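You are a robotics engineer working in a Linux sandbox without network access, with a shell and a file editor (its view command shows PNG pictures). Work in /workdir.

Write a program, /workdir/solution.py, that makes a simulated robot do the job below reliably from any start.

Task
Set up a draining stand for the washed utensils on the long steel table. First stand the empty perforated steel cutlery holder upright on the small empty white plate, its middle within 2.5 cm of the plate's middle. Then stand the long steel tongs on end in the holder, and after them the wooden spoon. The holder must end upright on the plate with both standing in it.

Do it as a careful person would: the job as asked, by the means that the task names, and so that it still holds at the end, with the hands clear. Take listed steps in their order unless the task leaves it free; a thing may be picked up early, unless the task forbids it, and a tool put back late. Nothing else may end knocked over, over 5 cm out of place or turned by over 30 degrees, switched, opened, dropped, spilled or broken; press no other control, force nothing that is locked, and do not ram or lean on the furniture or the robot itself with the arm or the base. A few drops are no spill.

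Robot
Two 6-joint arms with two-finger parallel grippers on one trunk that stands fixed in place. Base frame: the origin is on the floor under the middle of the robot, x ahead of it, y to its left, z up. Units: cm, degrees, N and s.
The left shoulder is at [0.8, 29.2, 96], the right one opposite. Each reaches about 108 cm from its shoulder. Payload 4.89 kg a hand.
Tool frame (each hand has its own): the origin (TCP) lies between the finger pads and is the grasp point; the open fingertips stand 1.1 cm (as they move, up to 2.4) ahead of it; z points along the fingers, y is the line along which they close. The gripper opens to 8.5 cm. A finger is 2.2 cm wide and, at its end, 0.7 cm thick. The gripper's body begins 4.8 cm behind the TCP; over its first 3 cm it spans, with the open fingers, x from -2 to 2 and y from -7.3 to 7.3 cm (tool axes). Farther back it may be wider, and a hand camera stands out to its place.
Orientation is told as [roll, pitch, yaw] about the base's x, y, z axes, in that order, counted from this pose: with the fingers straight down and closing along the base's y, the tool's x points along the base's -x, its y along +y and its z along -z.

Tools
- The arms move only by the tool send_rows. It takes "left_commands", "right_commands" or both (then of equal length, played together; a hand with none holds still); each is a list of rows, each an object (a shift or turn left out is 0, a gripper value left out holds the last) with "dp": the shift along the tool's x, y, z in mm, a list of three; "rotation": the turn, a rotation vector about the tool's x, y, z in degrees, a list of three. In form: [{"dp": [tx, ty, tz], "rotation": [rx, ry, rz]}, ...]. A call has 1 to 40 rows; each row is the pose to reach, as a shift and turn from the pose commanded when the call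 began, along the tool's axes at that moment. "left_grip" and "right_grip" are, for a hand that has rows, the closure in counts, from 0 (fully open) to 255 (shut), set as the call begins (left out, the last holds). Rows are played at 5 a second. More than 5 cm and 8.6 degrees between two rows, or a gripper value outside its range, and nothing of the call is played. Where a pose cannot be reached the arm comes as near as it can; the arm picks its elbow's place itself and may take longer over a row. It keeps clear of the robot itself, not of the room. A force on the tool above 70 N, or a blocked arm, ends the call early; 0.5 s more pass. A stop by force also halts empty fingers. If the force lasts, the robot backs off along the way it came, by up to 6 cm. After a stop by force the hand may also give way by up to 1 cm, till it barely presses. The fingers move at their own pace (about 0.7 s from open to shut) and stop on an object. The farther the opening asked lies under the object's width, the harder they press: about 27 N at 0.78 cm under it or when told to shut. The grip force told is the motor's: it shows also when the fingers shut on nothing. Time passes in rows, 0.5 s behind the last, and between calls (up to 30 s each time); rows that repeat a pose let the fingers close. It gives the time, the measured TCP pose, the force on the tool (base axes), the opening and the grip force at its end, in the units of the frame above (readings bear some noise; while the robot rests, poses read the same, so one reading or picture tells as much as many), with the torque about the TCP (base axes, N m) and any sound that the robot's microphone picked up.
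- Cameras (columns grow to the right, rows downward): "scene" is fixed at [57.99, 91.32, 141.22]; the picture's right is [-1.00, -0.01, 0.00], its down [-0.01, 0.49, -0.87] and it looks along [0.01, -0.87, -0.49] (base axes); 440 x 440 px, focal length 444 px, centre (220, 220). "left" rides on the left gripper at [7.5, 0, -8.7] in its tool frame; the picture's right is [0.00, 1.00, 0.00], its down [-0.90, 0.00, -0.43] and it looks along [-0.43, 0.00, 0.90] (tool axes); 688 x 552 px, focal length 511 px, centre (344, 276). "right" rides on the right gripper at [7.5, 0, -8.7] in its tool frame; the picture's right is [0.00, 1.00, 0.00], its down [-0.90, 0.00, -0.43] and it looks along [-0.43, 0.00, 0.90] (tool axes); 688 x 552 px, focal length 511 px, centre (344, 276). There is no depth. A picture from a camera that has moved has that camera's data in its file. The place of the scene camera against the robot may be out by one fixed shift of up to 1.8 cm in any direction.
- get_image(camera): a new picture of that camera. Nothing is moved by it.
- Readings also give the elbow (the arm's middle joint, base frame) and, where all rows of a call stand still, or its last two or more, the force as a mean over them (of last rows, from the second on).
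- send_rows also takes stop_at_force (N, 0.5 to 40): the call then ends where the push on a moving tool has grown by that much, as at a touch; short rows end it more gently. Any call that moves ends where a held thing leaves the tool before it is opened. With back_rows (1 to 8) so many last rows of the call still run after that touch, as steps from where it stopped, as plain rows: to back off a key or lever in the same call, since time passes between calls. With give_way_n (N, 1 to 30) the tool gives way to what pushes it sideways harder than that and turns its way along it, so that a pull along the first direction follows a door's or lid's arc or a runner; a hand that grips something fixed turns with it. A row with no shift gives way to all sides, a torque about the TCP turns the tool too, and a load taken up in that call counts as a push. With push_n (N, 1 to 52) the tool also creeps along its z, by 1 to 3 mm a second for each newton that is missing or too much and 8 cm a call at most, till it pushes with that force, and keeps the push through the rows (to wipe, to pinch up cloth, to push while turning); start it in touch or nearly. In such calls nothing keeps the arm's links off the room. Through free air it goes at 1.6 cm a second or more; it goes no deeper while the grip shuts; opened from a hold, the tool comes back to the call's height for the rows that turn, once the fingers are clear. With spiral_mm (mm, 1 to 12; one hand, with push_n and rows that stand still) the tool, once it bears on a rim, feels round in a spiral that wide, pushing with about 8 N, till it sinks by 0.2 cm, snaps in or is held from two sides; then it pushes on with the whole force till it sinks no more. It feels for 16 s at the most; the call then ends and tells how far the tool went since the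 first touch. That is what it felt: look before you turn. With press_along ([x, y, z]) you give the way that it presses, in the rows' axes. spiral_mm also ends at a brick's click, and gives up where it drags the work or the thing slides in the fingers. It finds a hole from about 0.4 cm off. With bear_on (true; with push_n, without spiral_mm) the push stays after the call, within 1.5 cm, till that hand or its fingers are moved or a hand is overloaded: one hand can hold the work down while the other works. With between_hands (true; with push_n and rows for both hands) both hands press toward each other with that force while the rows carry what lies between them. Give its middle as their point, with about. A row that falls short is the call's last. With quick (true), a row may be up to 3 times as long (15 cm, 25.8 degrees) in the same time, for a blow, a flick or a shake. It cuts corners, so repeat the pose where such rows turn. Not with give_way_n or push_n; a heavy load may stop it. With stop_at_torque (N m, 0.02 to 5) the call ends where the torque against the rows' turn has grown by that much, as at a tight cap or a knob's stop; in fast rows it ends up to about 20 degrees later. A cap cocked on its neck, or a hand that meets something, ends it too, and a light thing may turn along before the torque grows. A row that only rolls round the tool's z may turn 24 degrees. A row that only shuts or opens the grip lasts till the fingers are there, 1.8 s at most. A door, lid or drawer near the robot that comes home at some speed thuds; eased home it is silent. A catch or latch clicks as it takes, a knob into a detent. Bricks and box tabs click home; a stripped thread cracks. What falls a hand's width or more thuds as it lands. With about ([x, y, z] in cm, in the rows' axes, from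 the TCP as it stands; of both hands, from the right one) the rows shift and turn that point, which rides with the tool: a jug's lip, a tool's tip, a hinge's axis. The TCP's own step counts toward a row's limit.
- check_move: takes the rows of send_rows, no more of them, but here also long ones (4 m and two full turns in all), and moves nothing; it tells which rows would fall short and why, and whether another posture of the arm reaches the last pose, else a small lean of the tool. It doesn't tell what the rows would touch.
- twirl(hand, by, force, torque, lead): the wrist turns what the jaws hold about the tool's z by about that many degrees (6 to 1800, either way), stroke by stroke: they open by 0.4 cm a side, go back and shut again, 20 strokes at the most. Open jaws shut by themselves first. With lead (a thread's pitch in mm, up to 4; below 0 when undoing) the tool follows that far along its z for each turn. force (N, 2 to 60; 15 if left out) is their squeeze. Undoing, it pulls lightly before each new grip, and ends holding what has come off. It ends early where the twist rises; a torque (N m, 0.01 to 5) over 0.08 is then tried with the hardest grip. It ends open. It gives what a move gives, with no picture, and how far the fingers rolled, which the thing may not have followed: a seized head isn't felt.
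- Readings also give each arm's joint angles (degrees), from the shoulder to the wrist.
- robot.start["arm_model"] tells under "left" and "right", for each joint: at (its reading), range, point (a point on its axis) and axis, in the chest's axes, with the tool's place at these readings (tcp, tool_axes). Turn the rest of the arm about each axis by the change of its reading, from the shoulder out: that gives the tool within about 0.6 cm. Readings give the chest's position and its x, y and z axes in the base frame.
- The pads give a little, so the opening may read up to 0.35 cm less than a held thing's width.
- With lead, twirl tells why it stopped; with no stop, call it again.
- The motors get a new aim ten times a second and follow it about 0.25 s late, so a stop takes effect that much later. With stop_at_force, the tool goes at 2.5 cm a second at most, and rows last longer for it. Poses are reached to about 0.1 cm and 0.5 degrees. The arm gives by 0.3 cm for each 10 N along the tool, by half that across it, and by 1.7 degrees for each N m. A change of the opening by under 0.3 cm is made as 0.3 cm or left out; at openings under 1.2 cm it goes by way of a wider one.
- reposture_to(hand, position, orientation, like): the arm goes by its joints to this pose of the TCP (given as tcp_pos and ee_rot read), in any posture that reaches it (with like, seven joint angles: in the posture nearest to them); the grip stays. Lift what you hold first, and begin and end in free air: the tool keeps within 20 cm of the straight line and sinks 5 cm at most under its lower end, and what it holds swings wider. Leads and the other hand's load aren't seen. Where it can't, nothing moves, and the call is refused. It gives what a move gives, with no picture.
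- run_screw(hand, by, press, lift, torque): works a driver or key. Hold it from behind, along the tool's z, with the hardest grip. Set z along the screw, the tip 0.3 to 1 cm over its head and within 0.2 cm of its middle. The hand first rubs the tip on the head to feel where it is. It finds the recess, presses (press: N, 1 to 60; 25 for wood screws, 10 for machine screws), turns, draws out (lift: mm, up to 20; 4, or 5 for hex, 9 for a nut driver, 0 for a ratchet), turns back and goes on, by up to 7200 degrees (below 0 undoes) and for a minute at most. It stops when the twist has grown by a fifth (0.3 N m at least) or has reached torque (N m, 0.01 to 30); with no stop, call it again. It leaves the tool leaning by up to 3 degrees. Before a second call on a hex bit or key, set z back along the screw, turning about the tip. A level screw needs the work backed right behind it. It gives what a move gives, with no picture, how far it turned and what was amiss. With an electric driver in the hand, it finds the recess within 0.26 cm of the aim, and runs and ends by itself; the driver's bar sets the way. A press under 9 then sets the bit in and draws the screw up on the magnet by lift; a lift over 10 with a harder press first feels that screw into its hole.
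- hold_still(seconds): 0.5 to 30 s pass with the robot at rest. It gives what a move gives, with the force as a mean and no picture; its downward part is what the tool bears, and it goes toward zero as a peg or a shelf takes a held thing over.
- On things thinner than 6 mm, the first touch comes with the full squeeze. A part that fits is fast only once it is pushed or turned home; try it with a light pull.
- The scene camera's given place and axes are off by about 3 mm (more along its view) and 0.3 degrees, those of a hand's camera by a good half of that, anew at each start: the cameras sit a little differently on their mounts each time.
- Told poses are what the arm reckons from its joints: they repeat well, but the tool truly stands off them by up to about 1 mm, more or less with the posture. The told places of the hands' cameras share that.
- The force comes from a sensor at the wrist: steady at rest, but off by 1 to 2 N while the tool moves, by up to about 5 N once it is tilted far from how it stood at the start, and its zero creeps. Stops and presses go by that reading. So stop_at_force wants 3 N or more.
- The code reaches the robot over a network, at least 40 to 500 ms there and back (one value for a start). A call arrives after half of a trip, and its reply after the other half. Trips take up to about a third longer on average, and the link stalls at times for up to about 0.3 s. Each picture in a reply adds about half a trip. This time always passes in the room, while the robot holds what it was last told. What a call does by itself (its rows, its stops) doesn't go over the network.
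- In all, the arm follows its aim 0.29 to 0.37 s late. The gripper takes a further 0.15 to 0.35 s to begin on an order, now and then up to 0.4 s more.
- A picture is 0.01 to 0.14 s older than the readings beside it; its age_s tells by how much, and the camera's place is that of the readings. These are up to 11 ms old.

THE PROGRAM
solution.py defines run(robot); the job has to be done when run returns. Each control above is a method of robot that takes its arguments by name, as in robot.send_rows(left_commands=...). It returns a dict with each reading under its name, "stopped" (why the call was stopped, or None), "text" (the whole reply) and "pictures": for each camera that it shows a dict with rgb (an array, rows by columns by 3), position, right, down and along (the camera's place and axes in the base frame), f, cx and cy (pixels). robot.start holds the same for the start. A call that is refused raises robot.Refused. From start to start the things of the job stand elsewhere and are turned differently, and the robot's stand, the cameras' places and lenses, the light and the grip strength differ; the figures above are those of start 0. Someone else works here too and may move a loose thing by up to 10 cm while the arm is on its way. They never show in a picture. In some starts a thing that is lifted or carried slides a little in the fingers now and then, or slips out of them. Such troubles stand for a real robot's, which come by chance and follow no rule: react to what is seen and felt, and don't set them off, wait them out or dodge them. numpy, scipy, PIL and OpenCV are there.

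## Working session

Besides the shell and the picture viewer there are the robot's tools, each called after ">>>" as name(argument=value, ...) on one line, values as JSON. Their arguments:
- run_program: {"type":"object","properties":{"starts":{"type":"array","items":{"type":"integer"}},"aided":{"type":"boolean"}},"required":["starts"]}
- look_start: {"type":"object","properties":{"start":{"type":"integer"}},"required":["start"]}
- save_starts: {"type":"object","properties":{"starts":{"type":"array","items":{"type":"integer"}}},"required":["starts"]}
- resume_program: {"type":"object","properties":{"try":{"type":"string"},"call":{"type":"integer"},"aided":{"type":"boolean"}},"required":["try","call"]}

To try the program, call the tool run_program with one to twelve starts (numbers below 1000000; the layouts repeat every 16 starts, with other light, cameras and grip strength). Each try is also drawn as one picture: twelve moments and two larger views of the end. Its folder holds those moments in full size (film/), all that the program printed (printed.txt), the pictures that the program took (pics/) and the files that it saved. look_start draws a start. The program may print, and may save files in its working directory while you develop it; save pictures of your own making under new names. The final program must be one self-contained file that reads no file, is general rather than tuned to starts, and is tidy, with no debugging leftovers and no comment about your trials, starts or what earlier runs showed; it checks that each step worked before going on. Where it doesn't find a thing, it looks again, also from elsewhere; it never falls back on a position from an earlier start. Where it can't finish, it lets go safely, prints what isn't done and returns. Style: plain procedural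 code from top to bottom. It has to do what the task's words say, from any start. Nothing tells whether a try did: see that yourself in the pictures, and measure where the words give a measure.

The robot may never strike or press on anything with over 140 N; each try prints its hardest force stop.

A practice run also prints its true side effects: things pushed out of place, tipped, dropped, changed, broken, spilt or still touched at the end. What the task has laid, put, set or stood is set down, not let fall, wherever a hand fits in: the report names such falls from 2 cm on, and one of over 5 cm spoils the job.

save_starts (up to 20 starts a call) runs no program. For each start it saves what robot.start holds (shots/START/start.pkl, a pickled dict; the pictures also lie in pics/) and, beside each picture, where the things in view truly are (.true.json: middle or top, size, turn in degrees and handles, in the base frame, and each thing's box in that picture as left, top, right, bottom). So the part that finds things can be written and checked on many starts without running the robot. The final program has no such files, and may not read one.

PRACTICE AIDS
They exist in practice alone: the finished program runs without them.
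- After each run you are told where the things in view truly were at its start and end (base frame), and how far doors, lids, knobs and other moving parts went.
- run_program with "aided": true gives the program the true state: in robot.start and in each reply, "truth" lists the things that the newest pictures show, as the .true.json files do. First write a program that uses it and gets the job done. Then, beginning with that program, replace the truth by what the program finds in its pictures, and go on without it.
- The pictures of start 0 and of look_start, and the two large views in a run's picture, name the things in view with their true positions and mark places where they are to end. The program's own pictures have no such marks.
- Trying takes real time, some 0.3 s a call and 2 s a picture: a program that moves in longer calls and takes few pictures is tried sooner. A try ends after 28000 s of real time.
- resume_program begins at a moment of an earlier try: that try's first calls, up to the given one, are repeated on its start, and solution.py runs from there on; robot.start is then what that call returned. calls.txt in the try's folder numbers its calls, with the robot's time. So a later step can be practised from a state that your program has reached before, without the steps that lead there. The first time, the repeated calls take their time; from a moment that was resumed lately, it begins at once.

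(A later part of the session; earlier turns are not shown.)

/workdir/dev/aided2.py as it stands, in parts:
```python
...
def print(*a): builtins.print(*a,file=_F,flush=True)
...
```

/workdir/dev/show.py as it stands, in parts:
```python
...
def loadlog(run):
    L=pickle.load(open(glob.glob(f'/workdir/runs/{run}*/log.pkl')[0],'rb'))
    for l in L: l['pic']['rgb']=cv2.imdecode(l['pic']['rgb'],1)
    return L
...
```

```bash
cd /workdir; ls; ls dev runs shots; cat dev/aided2.py
```

```text
__pycache__
dev
pics
runs
shots
solution.py
start0
dev:
aided.py
aided2.py
m1.py
m2.py
mont.py
ov_l.png
ov_r.png
ov_s.png
overview.py
show.py
t.png
u.py

runs:
002_start0
003_start0
004_start0
005_start0
005_start1
005_start2
005_start3
005_start5
005_start6
006_start1
006_start2
006_start3
006_start6
007_start1
008_start2

shots:
0
1
10
11
12
13
14
15
2
3
4
5
6
7
8
9
import numpy as np, cv2, pickle
TABLE=85.0
UP=np.array([0.,0.,1.])
now={}
_F=open('out.txt','w')
import builtins
def print(*a): builtins.print(*a,file=_F,flush=True)
LOG=[]
def unit(v): return np.asarray(v,float)/np.linalg.norm(v)
def level(az): return np.array([np.cos(np.radians(az)),np.sin(np.radians(az)),0.])
def heading(v): return np.degrees(np.arctan2(v[1],v[0]))
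def turn(axis,deg): return cv2.Rodrigues(unit(axis)*np.radians(deg))[0]
def rotvec(R): return np.degrees(cv2.Rodrigues(R)[0].ravel())
def pose(p,R):
    T=np.eye(4);T[:3,:3]=R;T[:3,3]=p;return T
def frame(x,z):
    z=unit(z);y=unit(np.cross(z,x));return np.column_stack([np.cross(y,z),y,z])
def shifted(T,d): return pose(T[:3,3]+d,T[:3,:3])
def tool(hand):
    r,p,y=now[hand+'_ee_rot']
    return pose(now[hand+'_tcp_pos'],turn(UP,y)@turn([0,1,0],p)@turn([1,0,0],r)@np.diag([-1.,1,-1]))
def blend(A,B,t):
    return pose(A[:3,3]+t*(B[:3,3]-A[:3,3]),A[:3,:3]@cv2.Rodrigues(np.radians(rotvec(A[:3,:3].T@B[:3,:3]))*t)[0])
def steps(poses,cm,deg,ease=True):
    out=[]
    for A,B in zip(poses,poses[1:]):
        n=max(np.linalg.norm(B[:3,3]-A[:3,3])/cm,np.linalg.norm(rotvec(A[:3,:3].T@B[:3,:3]))/deg)
        n=max(1,int(np.ceil(n*(1.5 if ease else 1))))
        for k in range(1,n+1):
            t=k/n
            out.append(blend(A,B,t*t*(3-2*t) if ease else t))
    return out
def move(robot,hand,poses,cm=4.5,deg=8,width=None,ease=True,**opt):
    rows=steps([tool(hand)]+poses,cm,deg,ease)
    if width is not None: opt[hand+'_grip']=int(round(255*(1-width/8.5)))
    for i in range(0,len(rows),40):
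        inv=np.linalg.inv(tool(hand))
        cmd=[{'dp':list((inv@T)[:3,3]*10),'rotation':list(rotvec((inv@T)[:3,:3]))} for T in rows[i:i+40]]
        r=robot.send_rows(**{hand+'_commands':cmd},**opt); now.update(r)
        if r['stopped']: print('   STOP',hand,r['stopped']); break
    E=np.linalg.inv(poses[-1])@tool(hand)
    if 1: print(f"t={now['time']} {hand} {now[hand+'_tcp_pos']} err {np.linalg.norm(E[:3,3]):.2f} {np.linalg.norm(rotvec(E[:3,:3])):.1f} F {now[hand+'_contact_force']} T {now[hand+'_torque']} w {now[hand+'_gripper_width']} {now[hand+'_finger_force']} q {now[hand+'_joint angles']}")
    extra=[l for l in r['text'].split('\n') if not l.startswith(('left','right','chest','time'))]
    if extra and not r['stopped']: print('   TEXT',extra)
    return r['stopped']
def grip(robot,hand,width):
    T=tool(hand); return move(robot,hand,[T]*5,width=width,ease=False)
def touch(robot,hand,T,cm=0.12,force=4):
    return move(robot,hand,[T],cm=cm,ease=False,stop_at_force=force)
TRUTH={}
def shot(robot,cam,tag):
    r=robot.get_image(camera=cam)
    for t in r.get('truth',[]): TRUTH[t['name']]=t
    LOG.append(dict(tag=tag,cam=cam,truth=r.get('truth'),pic={k:v for k,v in r['pictures'][cam].items()},tools={h:tool(h) for h in('left','right')},widths={h:now[h+'_gripper_width'] for h in('left','right')}))
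    print('  shot',tag,cam,[(t['name'].split()[-1],t['centre'],t.get('yaw'),t.get('tilt')) for t in r.get('truth',[]) if (t['name'] in ('cutlery holder','long tongs','wooden spoon') and t['name'].split()[-1] in tag) or t['name']=='cutlery holder' and 'stood2' in tag])
    return r['pictures'][cam]
def view(target,az,slant,dist):
    """tool pose whose camera looks at target along azimuth az, slant degrees from straight down"""
    along=level(az)*np.sin(np.radians(slant))-UP*np.cos(np.radians(slant))
    R=turn(UP,az)@turn([0,1,0],-(slant-25.4))@np.diag([-1.,1,-1])
    return pose(np.asarray(target)-along*dist-R@[7.5,0,-8.7],R)
BASE={'left':np.array([6,42,96.]),'right':np.array([6,-42,96.])}
SIDE={'left':1,'right':-1}
def park(hand): return pose([52,28*SIDE[hand],125],np.diag([-1.,1,-1]))
def rim_grasp(c,az,beta,side):
    t=level(az);r=level(az+90*side);w=unit(-UP-r*0.074)
    b=np.radians(beta);z=w*np.cos(b)+t*np.sin(b)
    return pose(c+r*5.42+w*1.7-z*0.3,frame(-t,z))
def rod_grasp(foot,u,s,alpha,roll=0,w=3):
    a=np.radians(alpha);z=-u*np.cos(a)-UP*np.sin(a)
    R=frame(-u,z)
    side=np.cross(UP,u); 
    R=turn(u,roll*(1 if np.cross(u,UP)[0]<0 else -1))@R
    tip=foot+u*s; tip[2]=TABLE+1.1*abs(R[2,0])+(w/2+0.7)*abs(R[2,1])
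    tip=tip+(R[:,2]*[1,1,0]-u*(R[:,2]@u))*(TABLE+1.1-tip[2])
    return pose(tip-R[:,2]*2.4,R)
def clearance(T,pts,w):
    B=np.array([[-1.1,1.1,w/2+1.2,-1.4,2.4],[-2,2,w/2+3.6,-4.8,-1.4],[-2,2,min(7.3,5.8+.35*w),-9.6,-4.8],[-5.6,4,4,-18,-8],[3.5,9.9,1.8,-12,-7.8],[-6,6,6,-30,-18]])
    q=(pts-T[:3,3])@T[:3,:3]; q=q[:,None]
    d=np.stack([np.maximum(B[:,0]-q[...,0],q[...,0]-B[:,1]),abs(q[...,1])-B[:,2],np.maximum(B[:,3]-q[...,2],q[...,2]-B[:,4])],-1)
    return np.linalg.norm(np.maximum(d,0),axis=-1).min()
def stand(robot,hand,other,name,O,c,az,lean_dir,lean,foot_off,openw):
    def at(foot,l):
        Ro=turn(np.cross(UP,lean_dir),l)@frame(level(az),UP)
        return pose(foot,Ro)@np.linalg.inv(O)
    floor=c-UP*13.2
    hover=at(c+UP*3.5+foot_off,0)
    T=tool(hand)
    if move(robot,hand,[pose([T[0,3],T[1,3],112],T[:3,:3])],cm=3): return lost(robot,hand,other,name)
    shot(robot,other,name+'_empty')
    if move(robot,hand,[hover],cm=3,deg=6): return lost(robot,hand,other,name)
    shot(robot,other,name+'_hover');shot(robot,hand,name+'_hover')
    move(robot,hand,[at(floor+UP*6+foot_off,0),at(floor+UP*1.5+foot_off,lean)],cm=1,deg=3,ease=False,stop_at_force=4)
    touch(robot,hand,at(floor-UP*1.5+foot_off,lean))
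    shot(robot,other,name+'_down')
    grip(robot,hand,openw)
    T=tool(hand)
    move(robot,hand,[shifted(T,-T[:3,2]*8)],cm=1.5)
    shot(robot,other,name+'_stood')
    move(robot,hand,[shifted(T,-T[:3,2]*14+UP*8),view([c[0],c[1],102],-55*SIDE[hand],55,46)],width=8.5)
    shot(robot,other,name+'_stood2');shot(robot,hand,name+'_stood2')
def lost(robot,hand,other,name):
    shot(robot,hand,name+'_lost');shot(robot,other,name+'_lost');shot(robot,'scene',name+'_lost')
    raise SystemExit
def run(robot):
    now.update(robot.start)
    try: job(robot)
    except SystemExit: print('GAVE UP')
    finally:
        for l in LOG: l['pic']['rgb']=cv2.imencode('.png',l['pic']['rgb'])[1]
        pickle.dump(LOG,open('log.pkl','wb'))
def cen(n): return np.array(TRUTH[n]['centre'])
def job(robot):
    for hand,y in (('left',38),('left',12),('right',-18),('right',-44)):
        move(robot,hand,[view([82,y,TABLE],0,24,56)]); shot(robot,hand,'survey')
    off=cen('long tongs')-[69.4,-42.7,86.3]
    obs=np.linspace([71.7,-24.3,96.9],[80.5,-57,101],30)+off
    p=cen('side plate')
    move(robot,'right',[view([p[0],p[1]+7,92],45,40,48)])
    while 1:
        c=cen('cutlery holder');c[2]=TABLE+13.5
        az=heading(c-BASE['left'])
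        G=rim_grasp(c,az,25,1)
        move(robot,'left',[shifted(G,UP*14-level(az)*3)],width=5); shot(robot,'left','holder_pre')
        if np.linalg.norm((cen('cutlery holder')-c)[:2])>0.5: print('MOVED holder'); continue
        move(robot,'left',[shifted(G,UP*5)]); shot(robot,'left','holder_near')
        if np.linalg.norm((cen('cutlery holder')-c)[:2])>0.5: print('MOVED holder'); continue
        move(robot,'left',[G],cm=0.5,ease=False,stop_at_force=5);shot(robot,'right','holder_at')
        if np.linalg.norm((cen('cutlery holder')-c)[:2])>0.5: print('MOVED holder late'); move(robot,'left',[shifted(G,UP*6)]); continue
        break
    grip(robot,'left',0)
    if move(robot,'left',[shifted(G,UP*4)],cm=1): lost(robot,'left','right','holder')
    shot(robot,'right','holder_lift')
    for k in range(2):
        p=cen('side plate');p[2]=TABLE+13.5
        P=rim_grasp(p,heading(p-BASE['left']),25,1)
        if move(robot,'left',[shifted(P,UP*4)],cm=2,deg=4): lost(robot,'left','right','holder')
        shot(robot,'left','holder_over'); shot(robot,'right','holder_over')
        if np.linalg.norm((cen('side plate')-p)[:2])<0.5: break
        print('MOVED plate')
    move(robot,'left',[shifted(P,UP*2.5)],cm=1)
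    touch(robot,'left',shifted(P,-UP*1))
    grip(robot,'left',4)
    T=tool('left')
    move(robot,'left',[shifted(T,UP*7)],cm=1.5)
    shot(robot,'right','holder_set')
    c=cen('cutlery holder');c[2]=TRUTH['cutlery holder']['foot_top_z'][1]
    move(robot,'left',[view([c[0],c[1],106],-70,62,42)],width=8.5)
    for attempt in range(5):
        m=cen('long tongs')
        for x,y,sl in ((8,0,30),(8,-14,12),(6,6,2)) if attempt==0 else ((6,0,24),):
            move(robot,'right',[view([m[0]+x,m[1]+y,TABLE],0,sl,50)],width=8.5);shot(robot,'right','tongs_top')
        t=TRUTH['long tongs']; m=np.array(t['centre']); ax=level(t['yaw'])
        hinge=m-ax*15.15+level(t['yaw']+90)*1.75; hinge[2]=TABLE+0.95
        u=level(t['yaw']-7.0); foot=hinge+level(t['yaw']-90)*0.4
        for roll in (8,15,25,35,45):
            w=3 if roll<20 else 0
            G=rod_grasp(foot+(0 if w else np.cross(UP,u)*2.5),u,18 if w else 16,70 if w else 85,roll,w)
            cl=min(clearance(shifted(G,-G[:3,2]*k),obs,w) for k in range(0,16,2))-1.4
            print('roll',roll,'clear',cl)
            if cl>0.8: break
        moved=False
        for k in (16,4,0):
            if k: move(robot,'right',[shifted(G,-G[:3,2]*k)],width=w or 0.6)
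            else:
                touch(robot,'right',shifted(G,-G[:3,2]*1),cm=0.4)
                touch(robot,'right',shifted(G,-UP*0.8),cm=0.08)
                print('table touch',tool('right')[2,3]-G[2,3])
                move(robot,'right',[shifted(tool('right'),UP*0.3)])
            shot(robot,'right','tongs_pre')
            if np.linalg.norm(cen('long tongs')-m)>1: print('MOVED tongs',k); moved=True; break
        if not moved and w: break
        if not moved:
            G=shifted(tool('right'),-np.cross(UP,u)*7); touch(robot,'right',G,cm=0.5,force=8); shot(robot,'right','tongs_pulled')
            G=shifted(G,np.cross(UP,u)*0.7); move(robot,'right',[G])
        move(robot,'right',[shifted(G,-G[:3,2]*20)])
    grip(robot,'right',0)
    G=tool('right'); ub=level(t['yaw'])
    O=np.linalg.inv(G)@pose(hinge-ub*0.5,frame(G[:3,2],ub))
    shot(robot,'right','tongs_grip')
    if move(robot,'right',[shifted(G,UP*3)],cm=1): lost(robot,'right','left','tongs')
    shot(robot,'right','tongs_lift')
    if move(robot,'right',[shifted(G,UP*8+[-2,0,0])],cm=2): lost(robot,'right','left','tongs')
    az=heading(c-BASE['right'])
    stand(robot,'right','left','tongs',O,c,az,level(az),14,level(az)*0.0,2.5)
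    lean_dir=-level(az)
    move(robot,'right',[view([c[0],c[1],106],55,62,42)],width=8.5)
    for attempt in range(4):
        t=TRUTH['wooden spoon']
        move(robot,'left',[view([t['centre'][0]+6,t['centre'][1],TABLE],0,18,46)],width=8.5);shot(robot,'left','spoon_top')
        t=TRUTH['wooden spoon']; m=np.array(t['centre']); u=level(t['yaw'])
        foot=m-u*17.2
        G=rod_grasp(foot,u,18.5,70,0,4)
        moved=False
        for k in (16,4,0):
            if k: move(robot,'left',[shifted(G,-G[:3,2]*k)],width=4)
            else:
                touch(robot,'left',shifted(G,-G[:3,2]*1),cm=0.4)
                touch(robot,'left',shifted(G,-UP*0.8),cm=0.08)
                print('table touch',tool('left')[2,3]-G[2,3])
                move(robot,'left',[shifted(tool('left'),UP*0.25)])
            shot(robot,'left','spoon_pre')
            if np.linalg.norm(cen('wooden spoon')-m)>1: print('MOVED spoon',k); moved=True; break
        if not moved: break
        move(robot,'left',[shifted(G,-G[:3,2]*20)])
    grip(robot,'left',0)
    G=tool('left')
    O=np.linalg.inv(G)@pose(foot,frame(-UP,u))
    if move(robot,'left',[shifted(G,UP*3)],cm=1): lost(robot,'left','right','spoon')
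    shot(robot,'left','spoon_lift')
    stand(robot,'left','right','spoon',O,c,heading(c-BASE['left']),lean_dir,8,lean_dir*2.3,4.0)
    print('\n'*40)
```

```bash
cd /workdir; cat dev/u.py dev/show.py dev/mont.py; nproc; free -g; python3 -c "import cv2,scipy,numpy;print(cv2.__version__,scipy.__version__,numpy.__version__)"; cat shots/0/pics/*scene*.true.json | head -80
```

```text
import json,cv2,numpy as np
def load(f):
    if f.endswith('.png'): f=f[:-4]
    d=json.load(open(f+'.json'))
    for k in ('position','right','down','along'): d[k]=np.array(d[k])
    d['rgb']=cv2.imread(f+'.png')[...,::-1].copy()
    return d
def ray(p,u,v):
    d=p['along']+p['right']*(u-p['cx'])/p['f']+p['down']*(v-p['cy'])/p['f']; return d/np.linalg.norm(d)
def atz(p,u,v,z):
    d=ray(p,u,v); return p['position']+d*(z-p['position'][2])/d[2]
def proj(p,X):
    d=np.asarray(X,float)-p['position']; w=d@p['along']
    return np.stack([p['cx']+p['f']*(d@p['right'])/w,p['cy']+p['f']*(d@p['down'])/w],-1)
def tri(obs):
    A=np.zeros((3,3));b=np.zeros(3)
    for p,u,v in obs:
        d=ray(p,u,v);M=np.eye(3)-np.outer(d,d);A+=M;b+=M@p['position']
    X=np.linalg.solve(A,b)
    return X.round(2),[np.linalg.norm(proj(p,X)-[u,v]).round(1) for p,u,v in obs]
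import sys,pickle,cv2,numpy as np,glob,re
def loadlog(run):
    L=pickle.load(open(glob.glob(f'/workdir/runs/{run}*/log.pkl')[0],'rb'))
    for l in L: l['pic']['rgb']=cv2.imdecode(l['pic']['rgb'],1)
    return L
def sheet(ims,cols,sc,names=None,out='/workdir/dev/t.png'):
    o=[]
    H=max(i.shape[0] for i in ims); W=max(i.shape[1] for i in ims)
    for k,i in enumerate(ims):
        c=np.zeros((H,W,3),np.uint8); c[:i.shape[0],:i.shape[1]]=i if i.ndim==3 else i[...,None]
        c=cv2.resize(c,None,fx=sc,fy=sc,interpolation=cv2.INTER_AREA if sc<1 else cv2.INTER_CUBIC)
        if names: cv2.putText(c,names[k],(3,14),0,0.5,(255,255,0),1)
        o.append(c)
    while len(o)%cols: o.append(np.zeros_like(o[0]))
    cv2.imwrite(out,np.vstack([np.hstack(o[i:i+cols]) for i in range(0,len(o),cols)])[...,::-1])
if __name__=='__main__':
    ims=[];nm=[]
    for run in sys.argv[4:]:
        for k,l in enumerate(loadlog(run)):
            if re.search(sys.argv[3],f"{k}:{l['tag']}_{l['cam']}"): ims.append(l['pic']['rgb']); nm.append(f"{run} {k}:{l['tag']}_{l['cam']}")
    sheet(ims,int(sys.argv[1]),float(sys.argv[2]),nm)
import sys,cv2,numpy as np
# usage: mont.py cols scale files...
cols=int(sys.argv[1]); sc=float(sys.argv[2]); fs=sys.argv[3:]
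ims=[cv2.imread(f) for f in fs]
H=max(i.shape[0] for i in ims); W=max(i.shape[1] for i in ims)
out=[]
for f,i in zip(fs,ims):
    c=np.zeros((H,W,3),np.uint8); c[:i.shape[0],:i.shape[1]]=i
    c=cv2.resize(c,None,fx=sc,fy=sc,interpolation=cv2.INTER_AREA if sc<1 else cv2.INTER_CUBIC)
    cv2.putText(c,f.split('/')[-1][:-4],(3,14),0,0.5,(0,255,255),1)
    out.append(c)
while len(out)%cols: out.append(np.zeros_like(out[0]))
cv2.imwrite('/workdir/dev/t.png',np.vstack([np.hstack(out[i:i+cols]) for i in range(0,len(out),cols)]))
2
               total        used        free      shared  buff/cache   available
Mem:               3           0           3           0           0           3
Swap:              0           0           0
4.12.0 1.16.1 2.3.5
{"time_s": 0.0, "things": [{"name": "cutlery holder", "centre": [82.0, 16.2, 91.8], "size": [11.0, 10.8, 13.5], "yaw": 72.0, "tilt": 0, "foot_top_z": [85.0, 98.5], "box": [74, 201, 136, 285]}, {"name": "side plate", "centre": [75.6, -5.1, 85.9], "size": [18.0, 17.7, 1.8], "yaw": 14.0, "tilt": 0, "foot_top_z": [85.0, 86.8], "box": [132, 199, 194, 235]}, {"name": "long tongs", "centre": [69.4, -42.7, 86.3], "size": [31.5, 4.9, 2.6], "yaw": -77.0, "tilt": 0, "foot_top_z": [85.0, 87.6], "box": [192, 139, 197, 184]}, {"name": "wooden spoon", "centre": [71.0, 30.8, 85.8], "size": [34.4, 5.3, 1.6], "yaw": -90.0, "tilt": 0, "foot_top_z": [85.0, 86.6], "box": [134, 262, 179, 402]}]}
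```

```bash
cd /workdir/dev; python3 show.py 2 1 'survey' 006_start2; python3 -c "
from show import *
for r in ['004_start0','005_start0','005_start1','005_start2','005_start3','005_start5','005_start6','006_start1','006_start2','006_start3','006_start6','008_start2']:
    try:
        L=loadlog(r); print(r,[f'{k}:'+l['tag']+'_'+l['cam'][0] for k,l in enumerate(L)])
    except Exception as e: print(r,e)
"
```

```text
004_start0 ['0:survey_l', '1:survey_l', '2:survey_r', '3:survey_r', '4:holder_pre_l', '5:holder_near_l', '6:holder_near_r', '7:holder_lift_l', '8:holder_lift_r', '9:holder_over_l', '10:holder_over_r', '11:holder_set_r', '12:tongs_top_r', '13:tongs_pre_r', '14:tongs_pre_r', '15:tongs_grip_r', '16:tongs_lift_r', '17:tongs_empty_l', '18:tongs_hover_l', '19:tongs_hover_r', '20:tongs_hover_s', '21:tongs_down_l', '22:tongs_stood_l', '23:tongs_stood_r', '24:tongs_stood2_l', '25:spoon_top_l', '26:spoon_pre_l', '27:spoon_pre_l', '28:spoon_grip_l', '29:spoon_lift_l', '30:spoon_empty_r', '31:spoon_hover_r', '32:spoon_hover_l', '33:spoon_hover_s', '34:spoon_down_r', '35:spoon_stood_r', '36:spoon_stood_l', '37:spoon_stood2_r', '38:end_l']
005_start0 ['0:survey_l', '1:survey_l', '2:survey_r', '3:survey_r', '4:holder_pre_l', '5:holder_near_l', '6:holder_pre_l']
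005_start1 ['0:survey_l', '1:survey_l', '2:survey_r', '3:survey_r', '4:holder_pre_l', '5:holder_near_l', '6:holder_pre_l']
005_start2 ['0:survey_l', '1:survey_l', '2:survey_r', '3:survey_r', '4:holder_pre_l', '5:holder_near_l', '6:holder_at_r', '7:holder_lift_r', '8:holder_over_l']
005_start3 ['0:survey_l', '1:survey_l', '2:survey_r', '3:survey_r', '4:holder_pre_l', '5:holder_near_l', '6:holder_pre_l', '7:holder_pre_l', '8:holder_near_l', '9:holder_at_r', '10:holder_lift_r', '11:holder_over_l']
005_start5 ['0:survey_l', '1:survey_l', '2:survey_r', '3:survey_r', '4:holder_pre_l', '5:holder_near_l', '6:holder_at_r', '7:holder_lift_r', '8:holder_over_l']
005_start6 ['0:survey_l', '1:survey_l', '2:survey_r', '3:survey_r', '4:holder_pre_l']
006_start1 ['0:survey_l', '1:survey_l', '2:survey_r', '3:survey_r', '4:holder_pre_l', '5:holder_near_l', '6:holder_at_r', '7:holder_lift_r', '8:holder_over_l', '9:holder_over_r', '10:holder_set_r', '11:tongs_top_r', '12:tongs_top_r', '13:tongs_top_r', '14:tongs_pre_r', '15:tongs_pre_r', '16:tongs_pre_r', '17:tongs_grip_r', '18:tongs_lift_r', '19:tongs_lost_r', '20:tongs_lost_l', '21:tongs_lost_s']
006_start2 ['0:survey_l', '1:survey_l', '2:survey_r', '3:survey_r', '4:holder_pre_l', '5:holder_near_l', '6:holder_at_r', '7:holder_lift_r', '8:holder_over_l', '9:holder_over_r', '10:holder_set_r', '11:tongs_top_r', '12:tongs_top_r', '13:tongs_top_r', '14:tongs_pre_r', '15:tongs_pre_r', '16:tongs_pre_r', '17:tongs_grip_r', '18:tongs_lift_r', '19:tongs_empty_l', '20:tongs_hover_l', '21:tongs_hover_r', '22:tongs_down_l', '23:tongs_stood_l', '24:tongs_stood2_l', '25:tongs_stood2_r', '26:spoon_top_l', '27:spoon_pre_l', '28:spoon_pre_l', '29:spoon_pre_l', '30:spoon_lift_l', '31:spoon_empty_r', '32:spoon_hover_r', '33:spoon_hover_l', '34:spoon_down_r',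 '35:spoon_stood_r', '36:spoon_stood2_r', '37:spoon_stood2_l']
006_start3 ['0:survey_l', '1:survey_l', '2:survey_r', '3:survey_r', '4:holder_pre_l', '5:holder_near_l', '6:holder_pre_l', '7:holder_near_l', '8:holder_at_r', '9:holder_lift_r', '10:holder_over_l', '11:holder_over_r', '12:holder_set_r', '13:tongs_top_r', '14:tongs_top_r', '15:tongs_top_r', '16:tongs_pre_r', '17:tongs_pre_r', '18:tongs_pre_r', '19:tongs_grip_r', '20:tongs_lift_r', '21:tongs_empty_l', '22:tongs_hover_l', '23:tongs_hover_r', '24:tongs_down_l', '25:tongs_stood_l', '26:tongs_stood2_l', '27:tongs_stood2_r', '28:spoon_top_l', '29:spoon_pre_l', '30:spoon_pre_l', '31:spoon_pre_l', '32:spoon_lift_l', '33:spoon_empty_r', '34:spoon_hover_r', '35:spoon_hover_l', '36:spoon_down_r', '37:spoon_stood_r', '38:spoon_stood2_r', '39:spoon_stood2_l']
006_start6 ['0:survey_l', '1:survey_l', '2:survey_r', '3:survey_r', '4:holder_pre_l', '5:holder_near_l', '6:holder_at_r', '7:holder_lift_r', '8:holder_over_l', '9:holder_over_r', '10:holder_set_r', '11:tongs_top_r', '12:tongs_top_r', '13:tongs_top_r', '14:tongs_pre_r', '15:tongs_pre_r', '16:tongs_pre_r', '17:tongs_grip_r', '18:tongs_lost_r', '19:tongs_lost_l', '20:tongs_lost_s']
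008_start2 ['0:tongs_hover_l', '1:tongs_down_l', '2:tongs_stood_l']
```

View /workdir/dev/t.png

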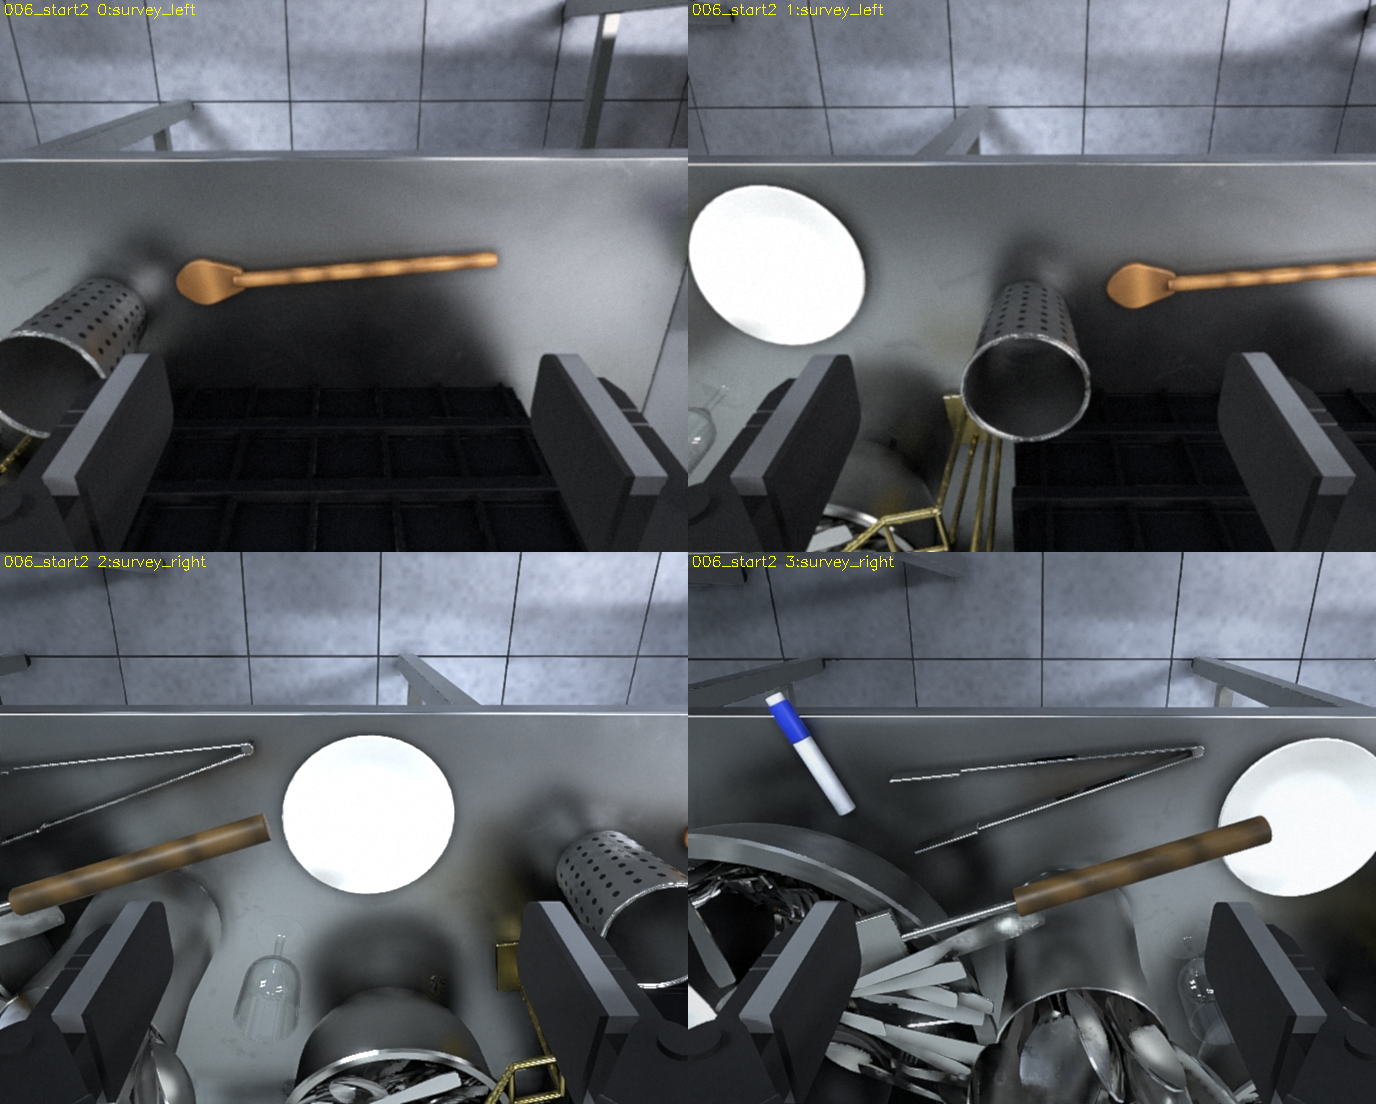

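```bash
cd /workdir/dev; python3 show.py 4 0.62 '^(4|5|6|7|8|9|10|11|12|13|14|15|16|17|18|19):' 006_start2; cp t.png t1.png; python3 show.py 4 0.62 '^(20|21|22|23|24|25|26|27|29|30|32|33|34|35|36|37):' 006_start2
```

```text
(no output)
```

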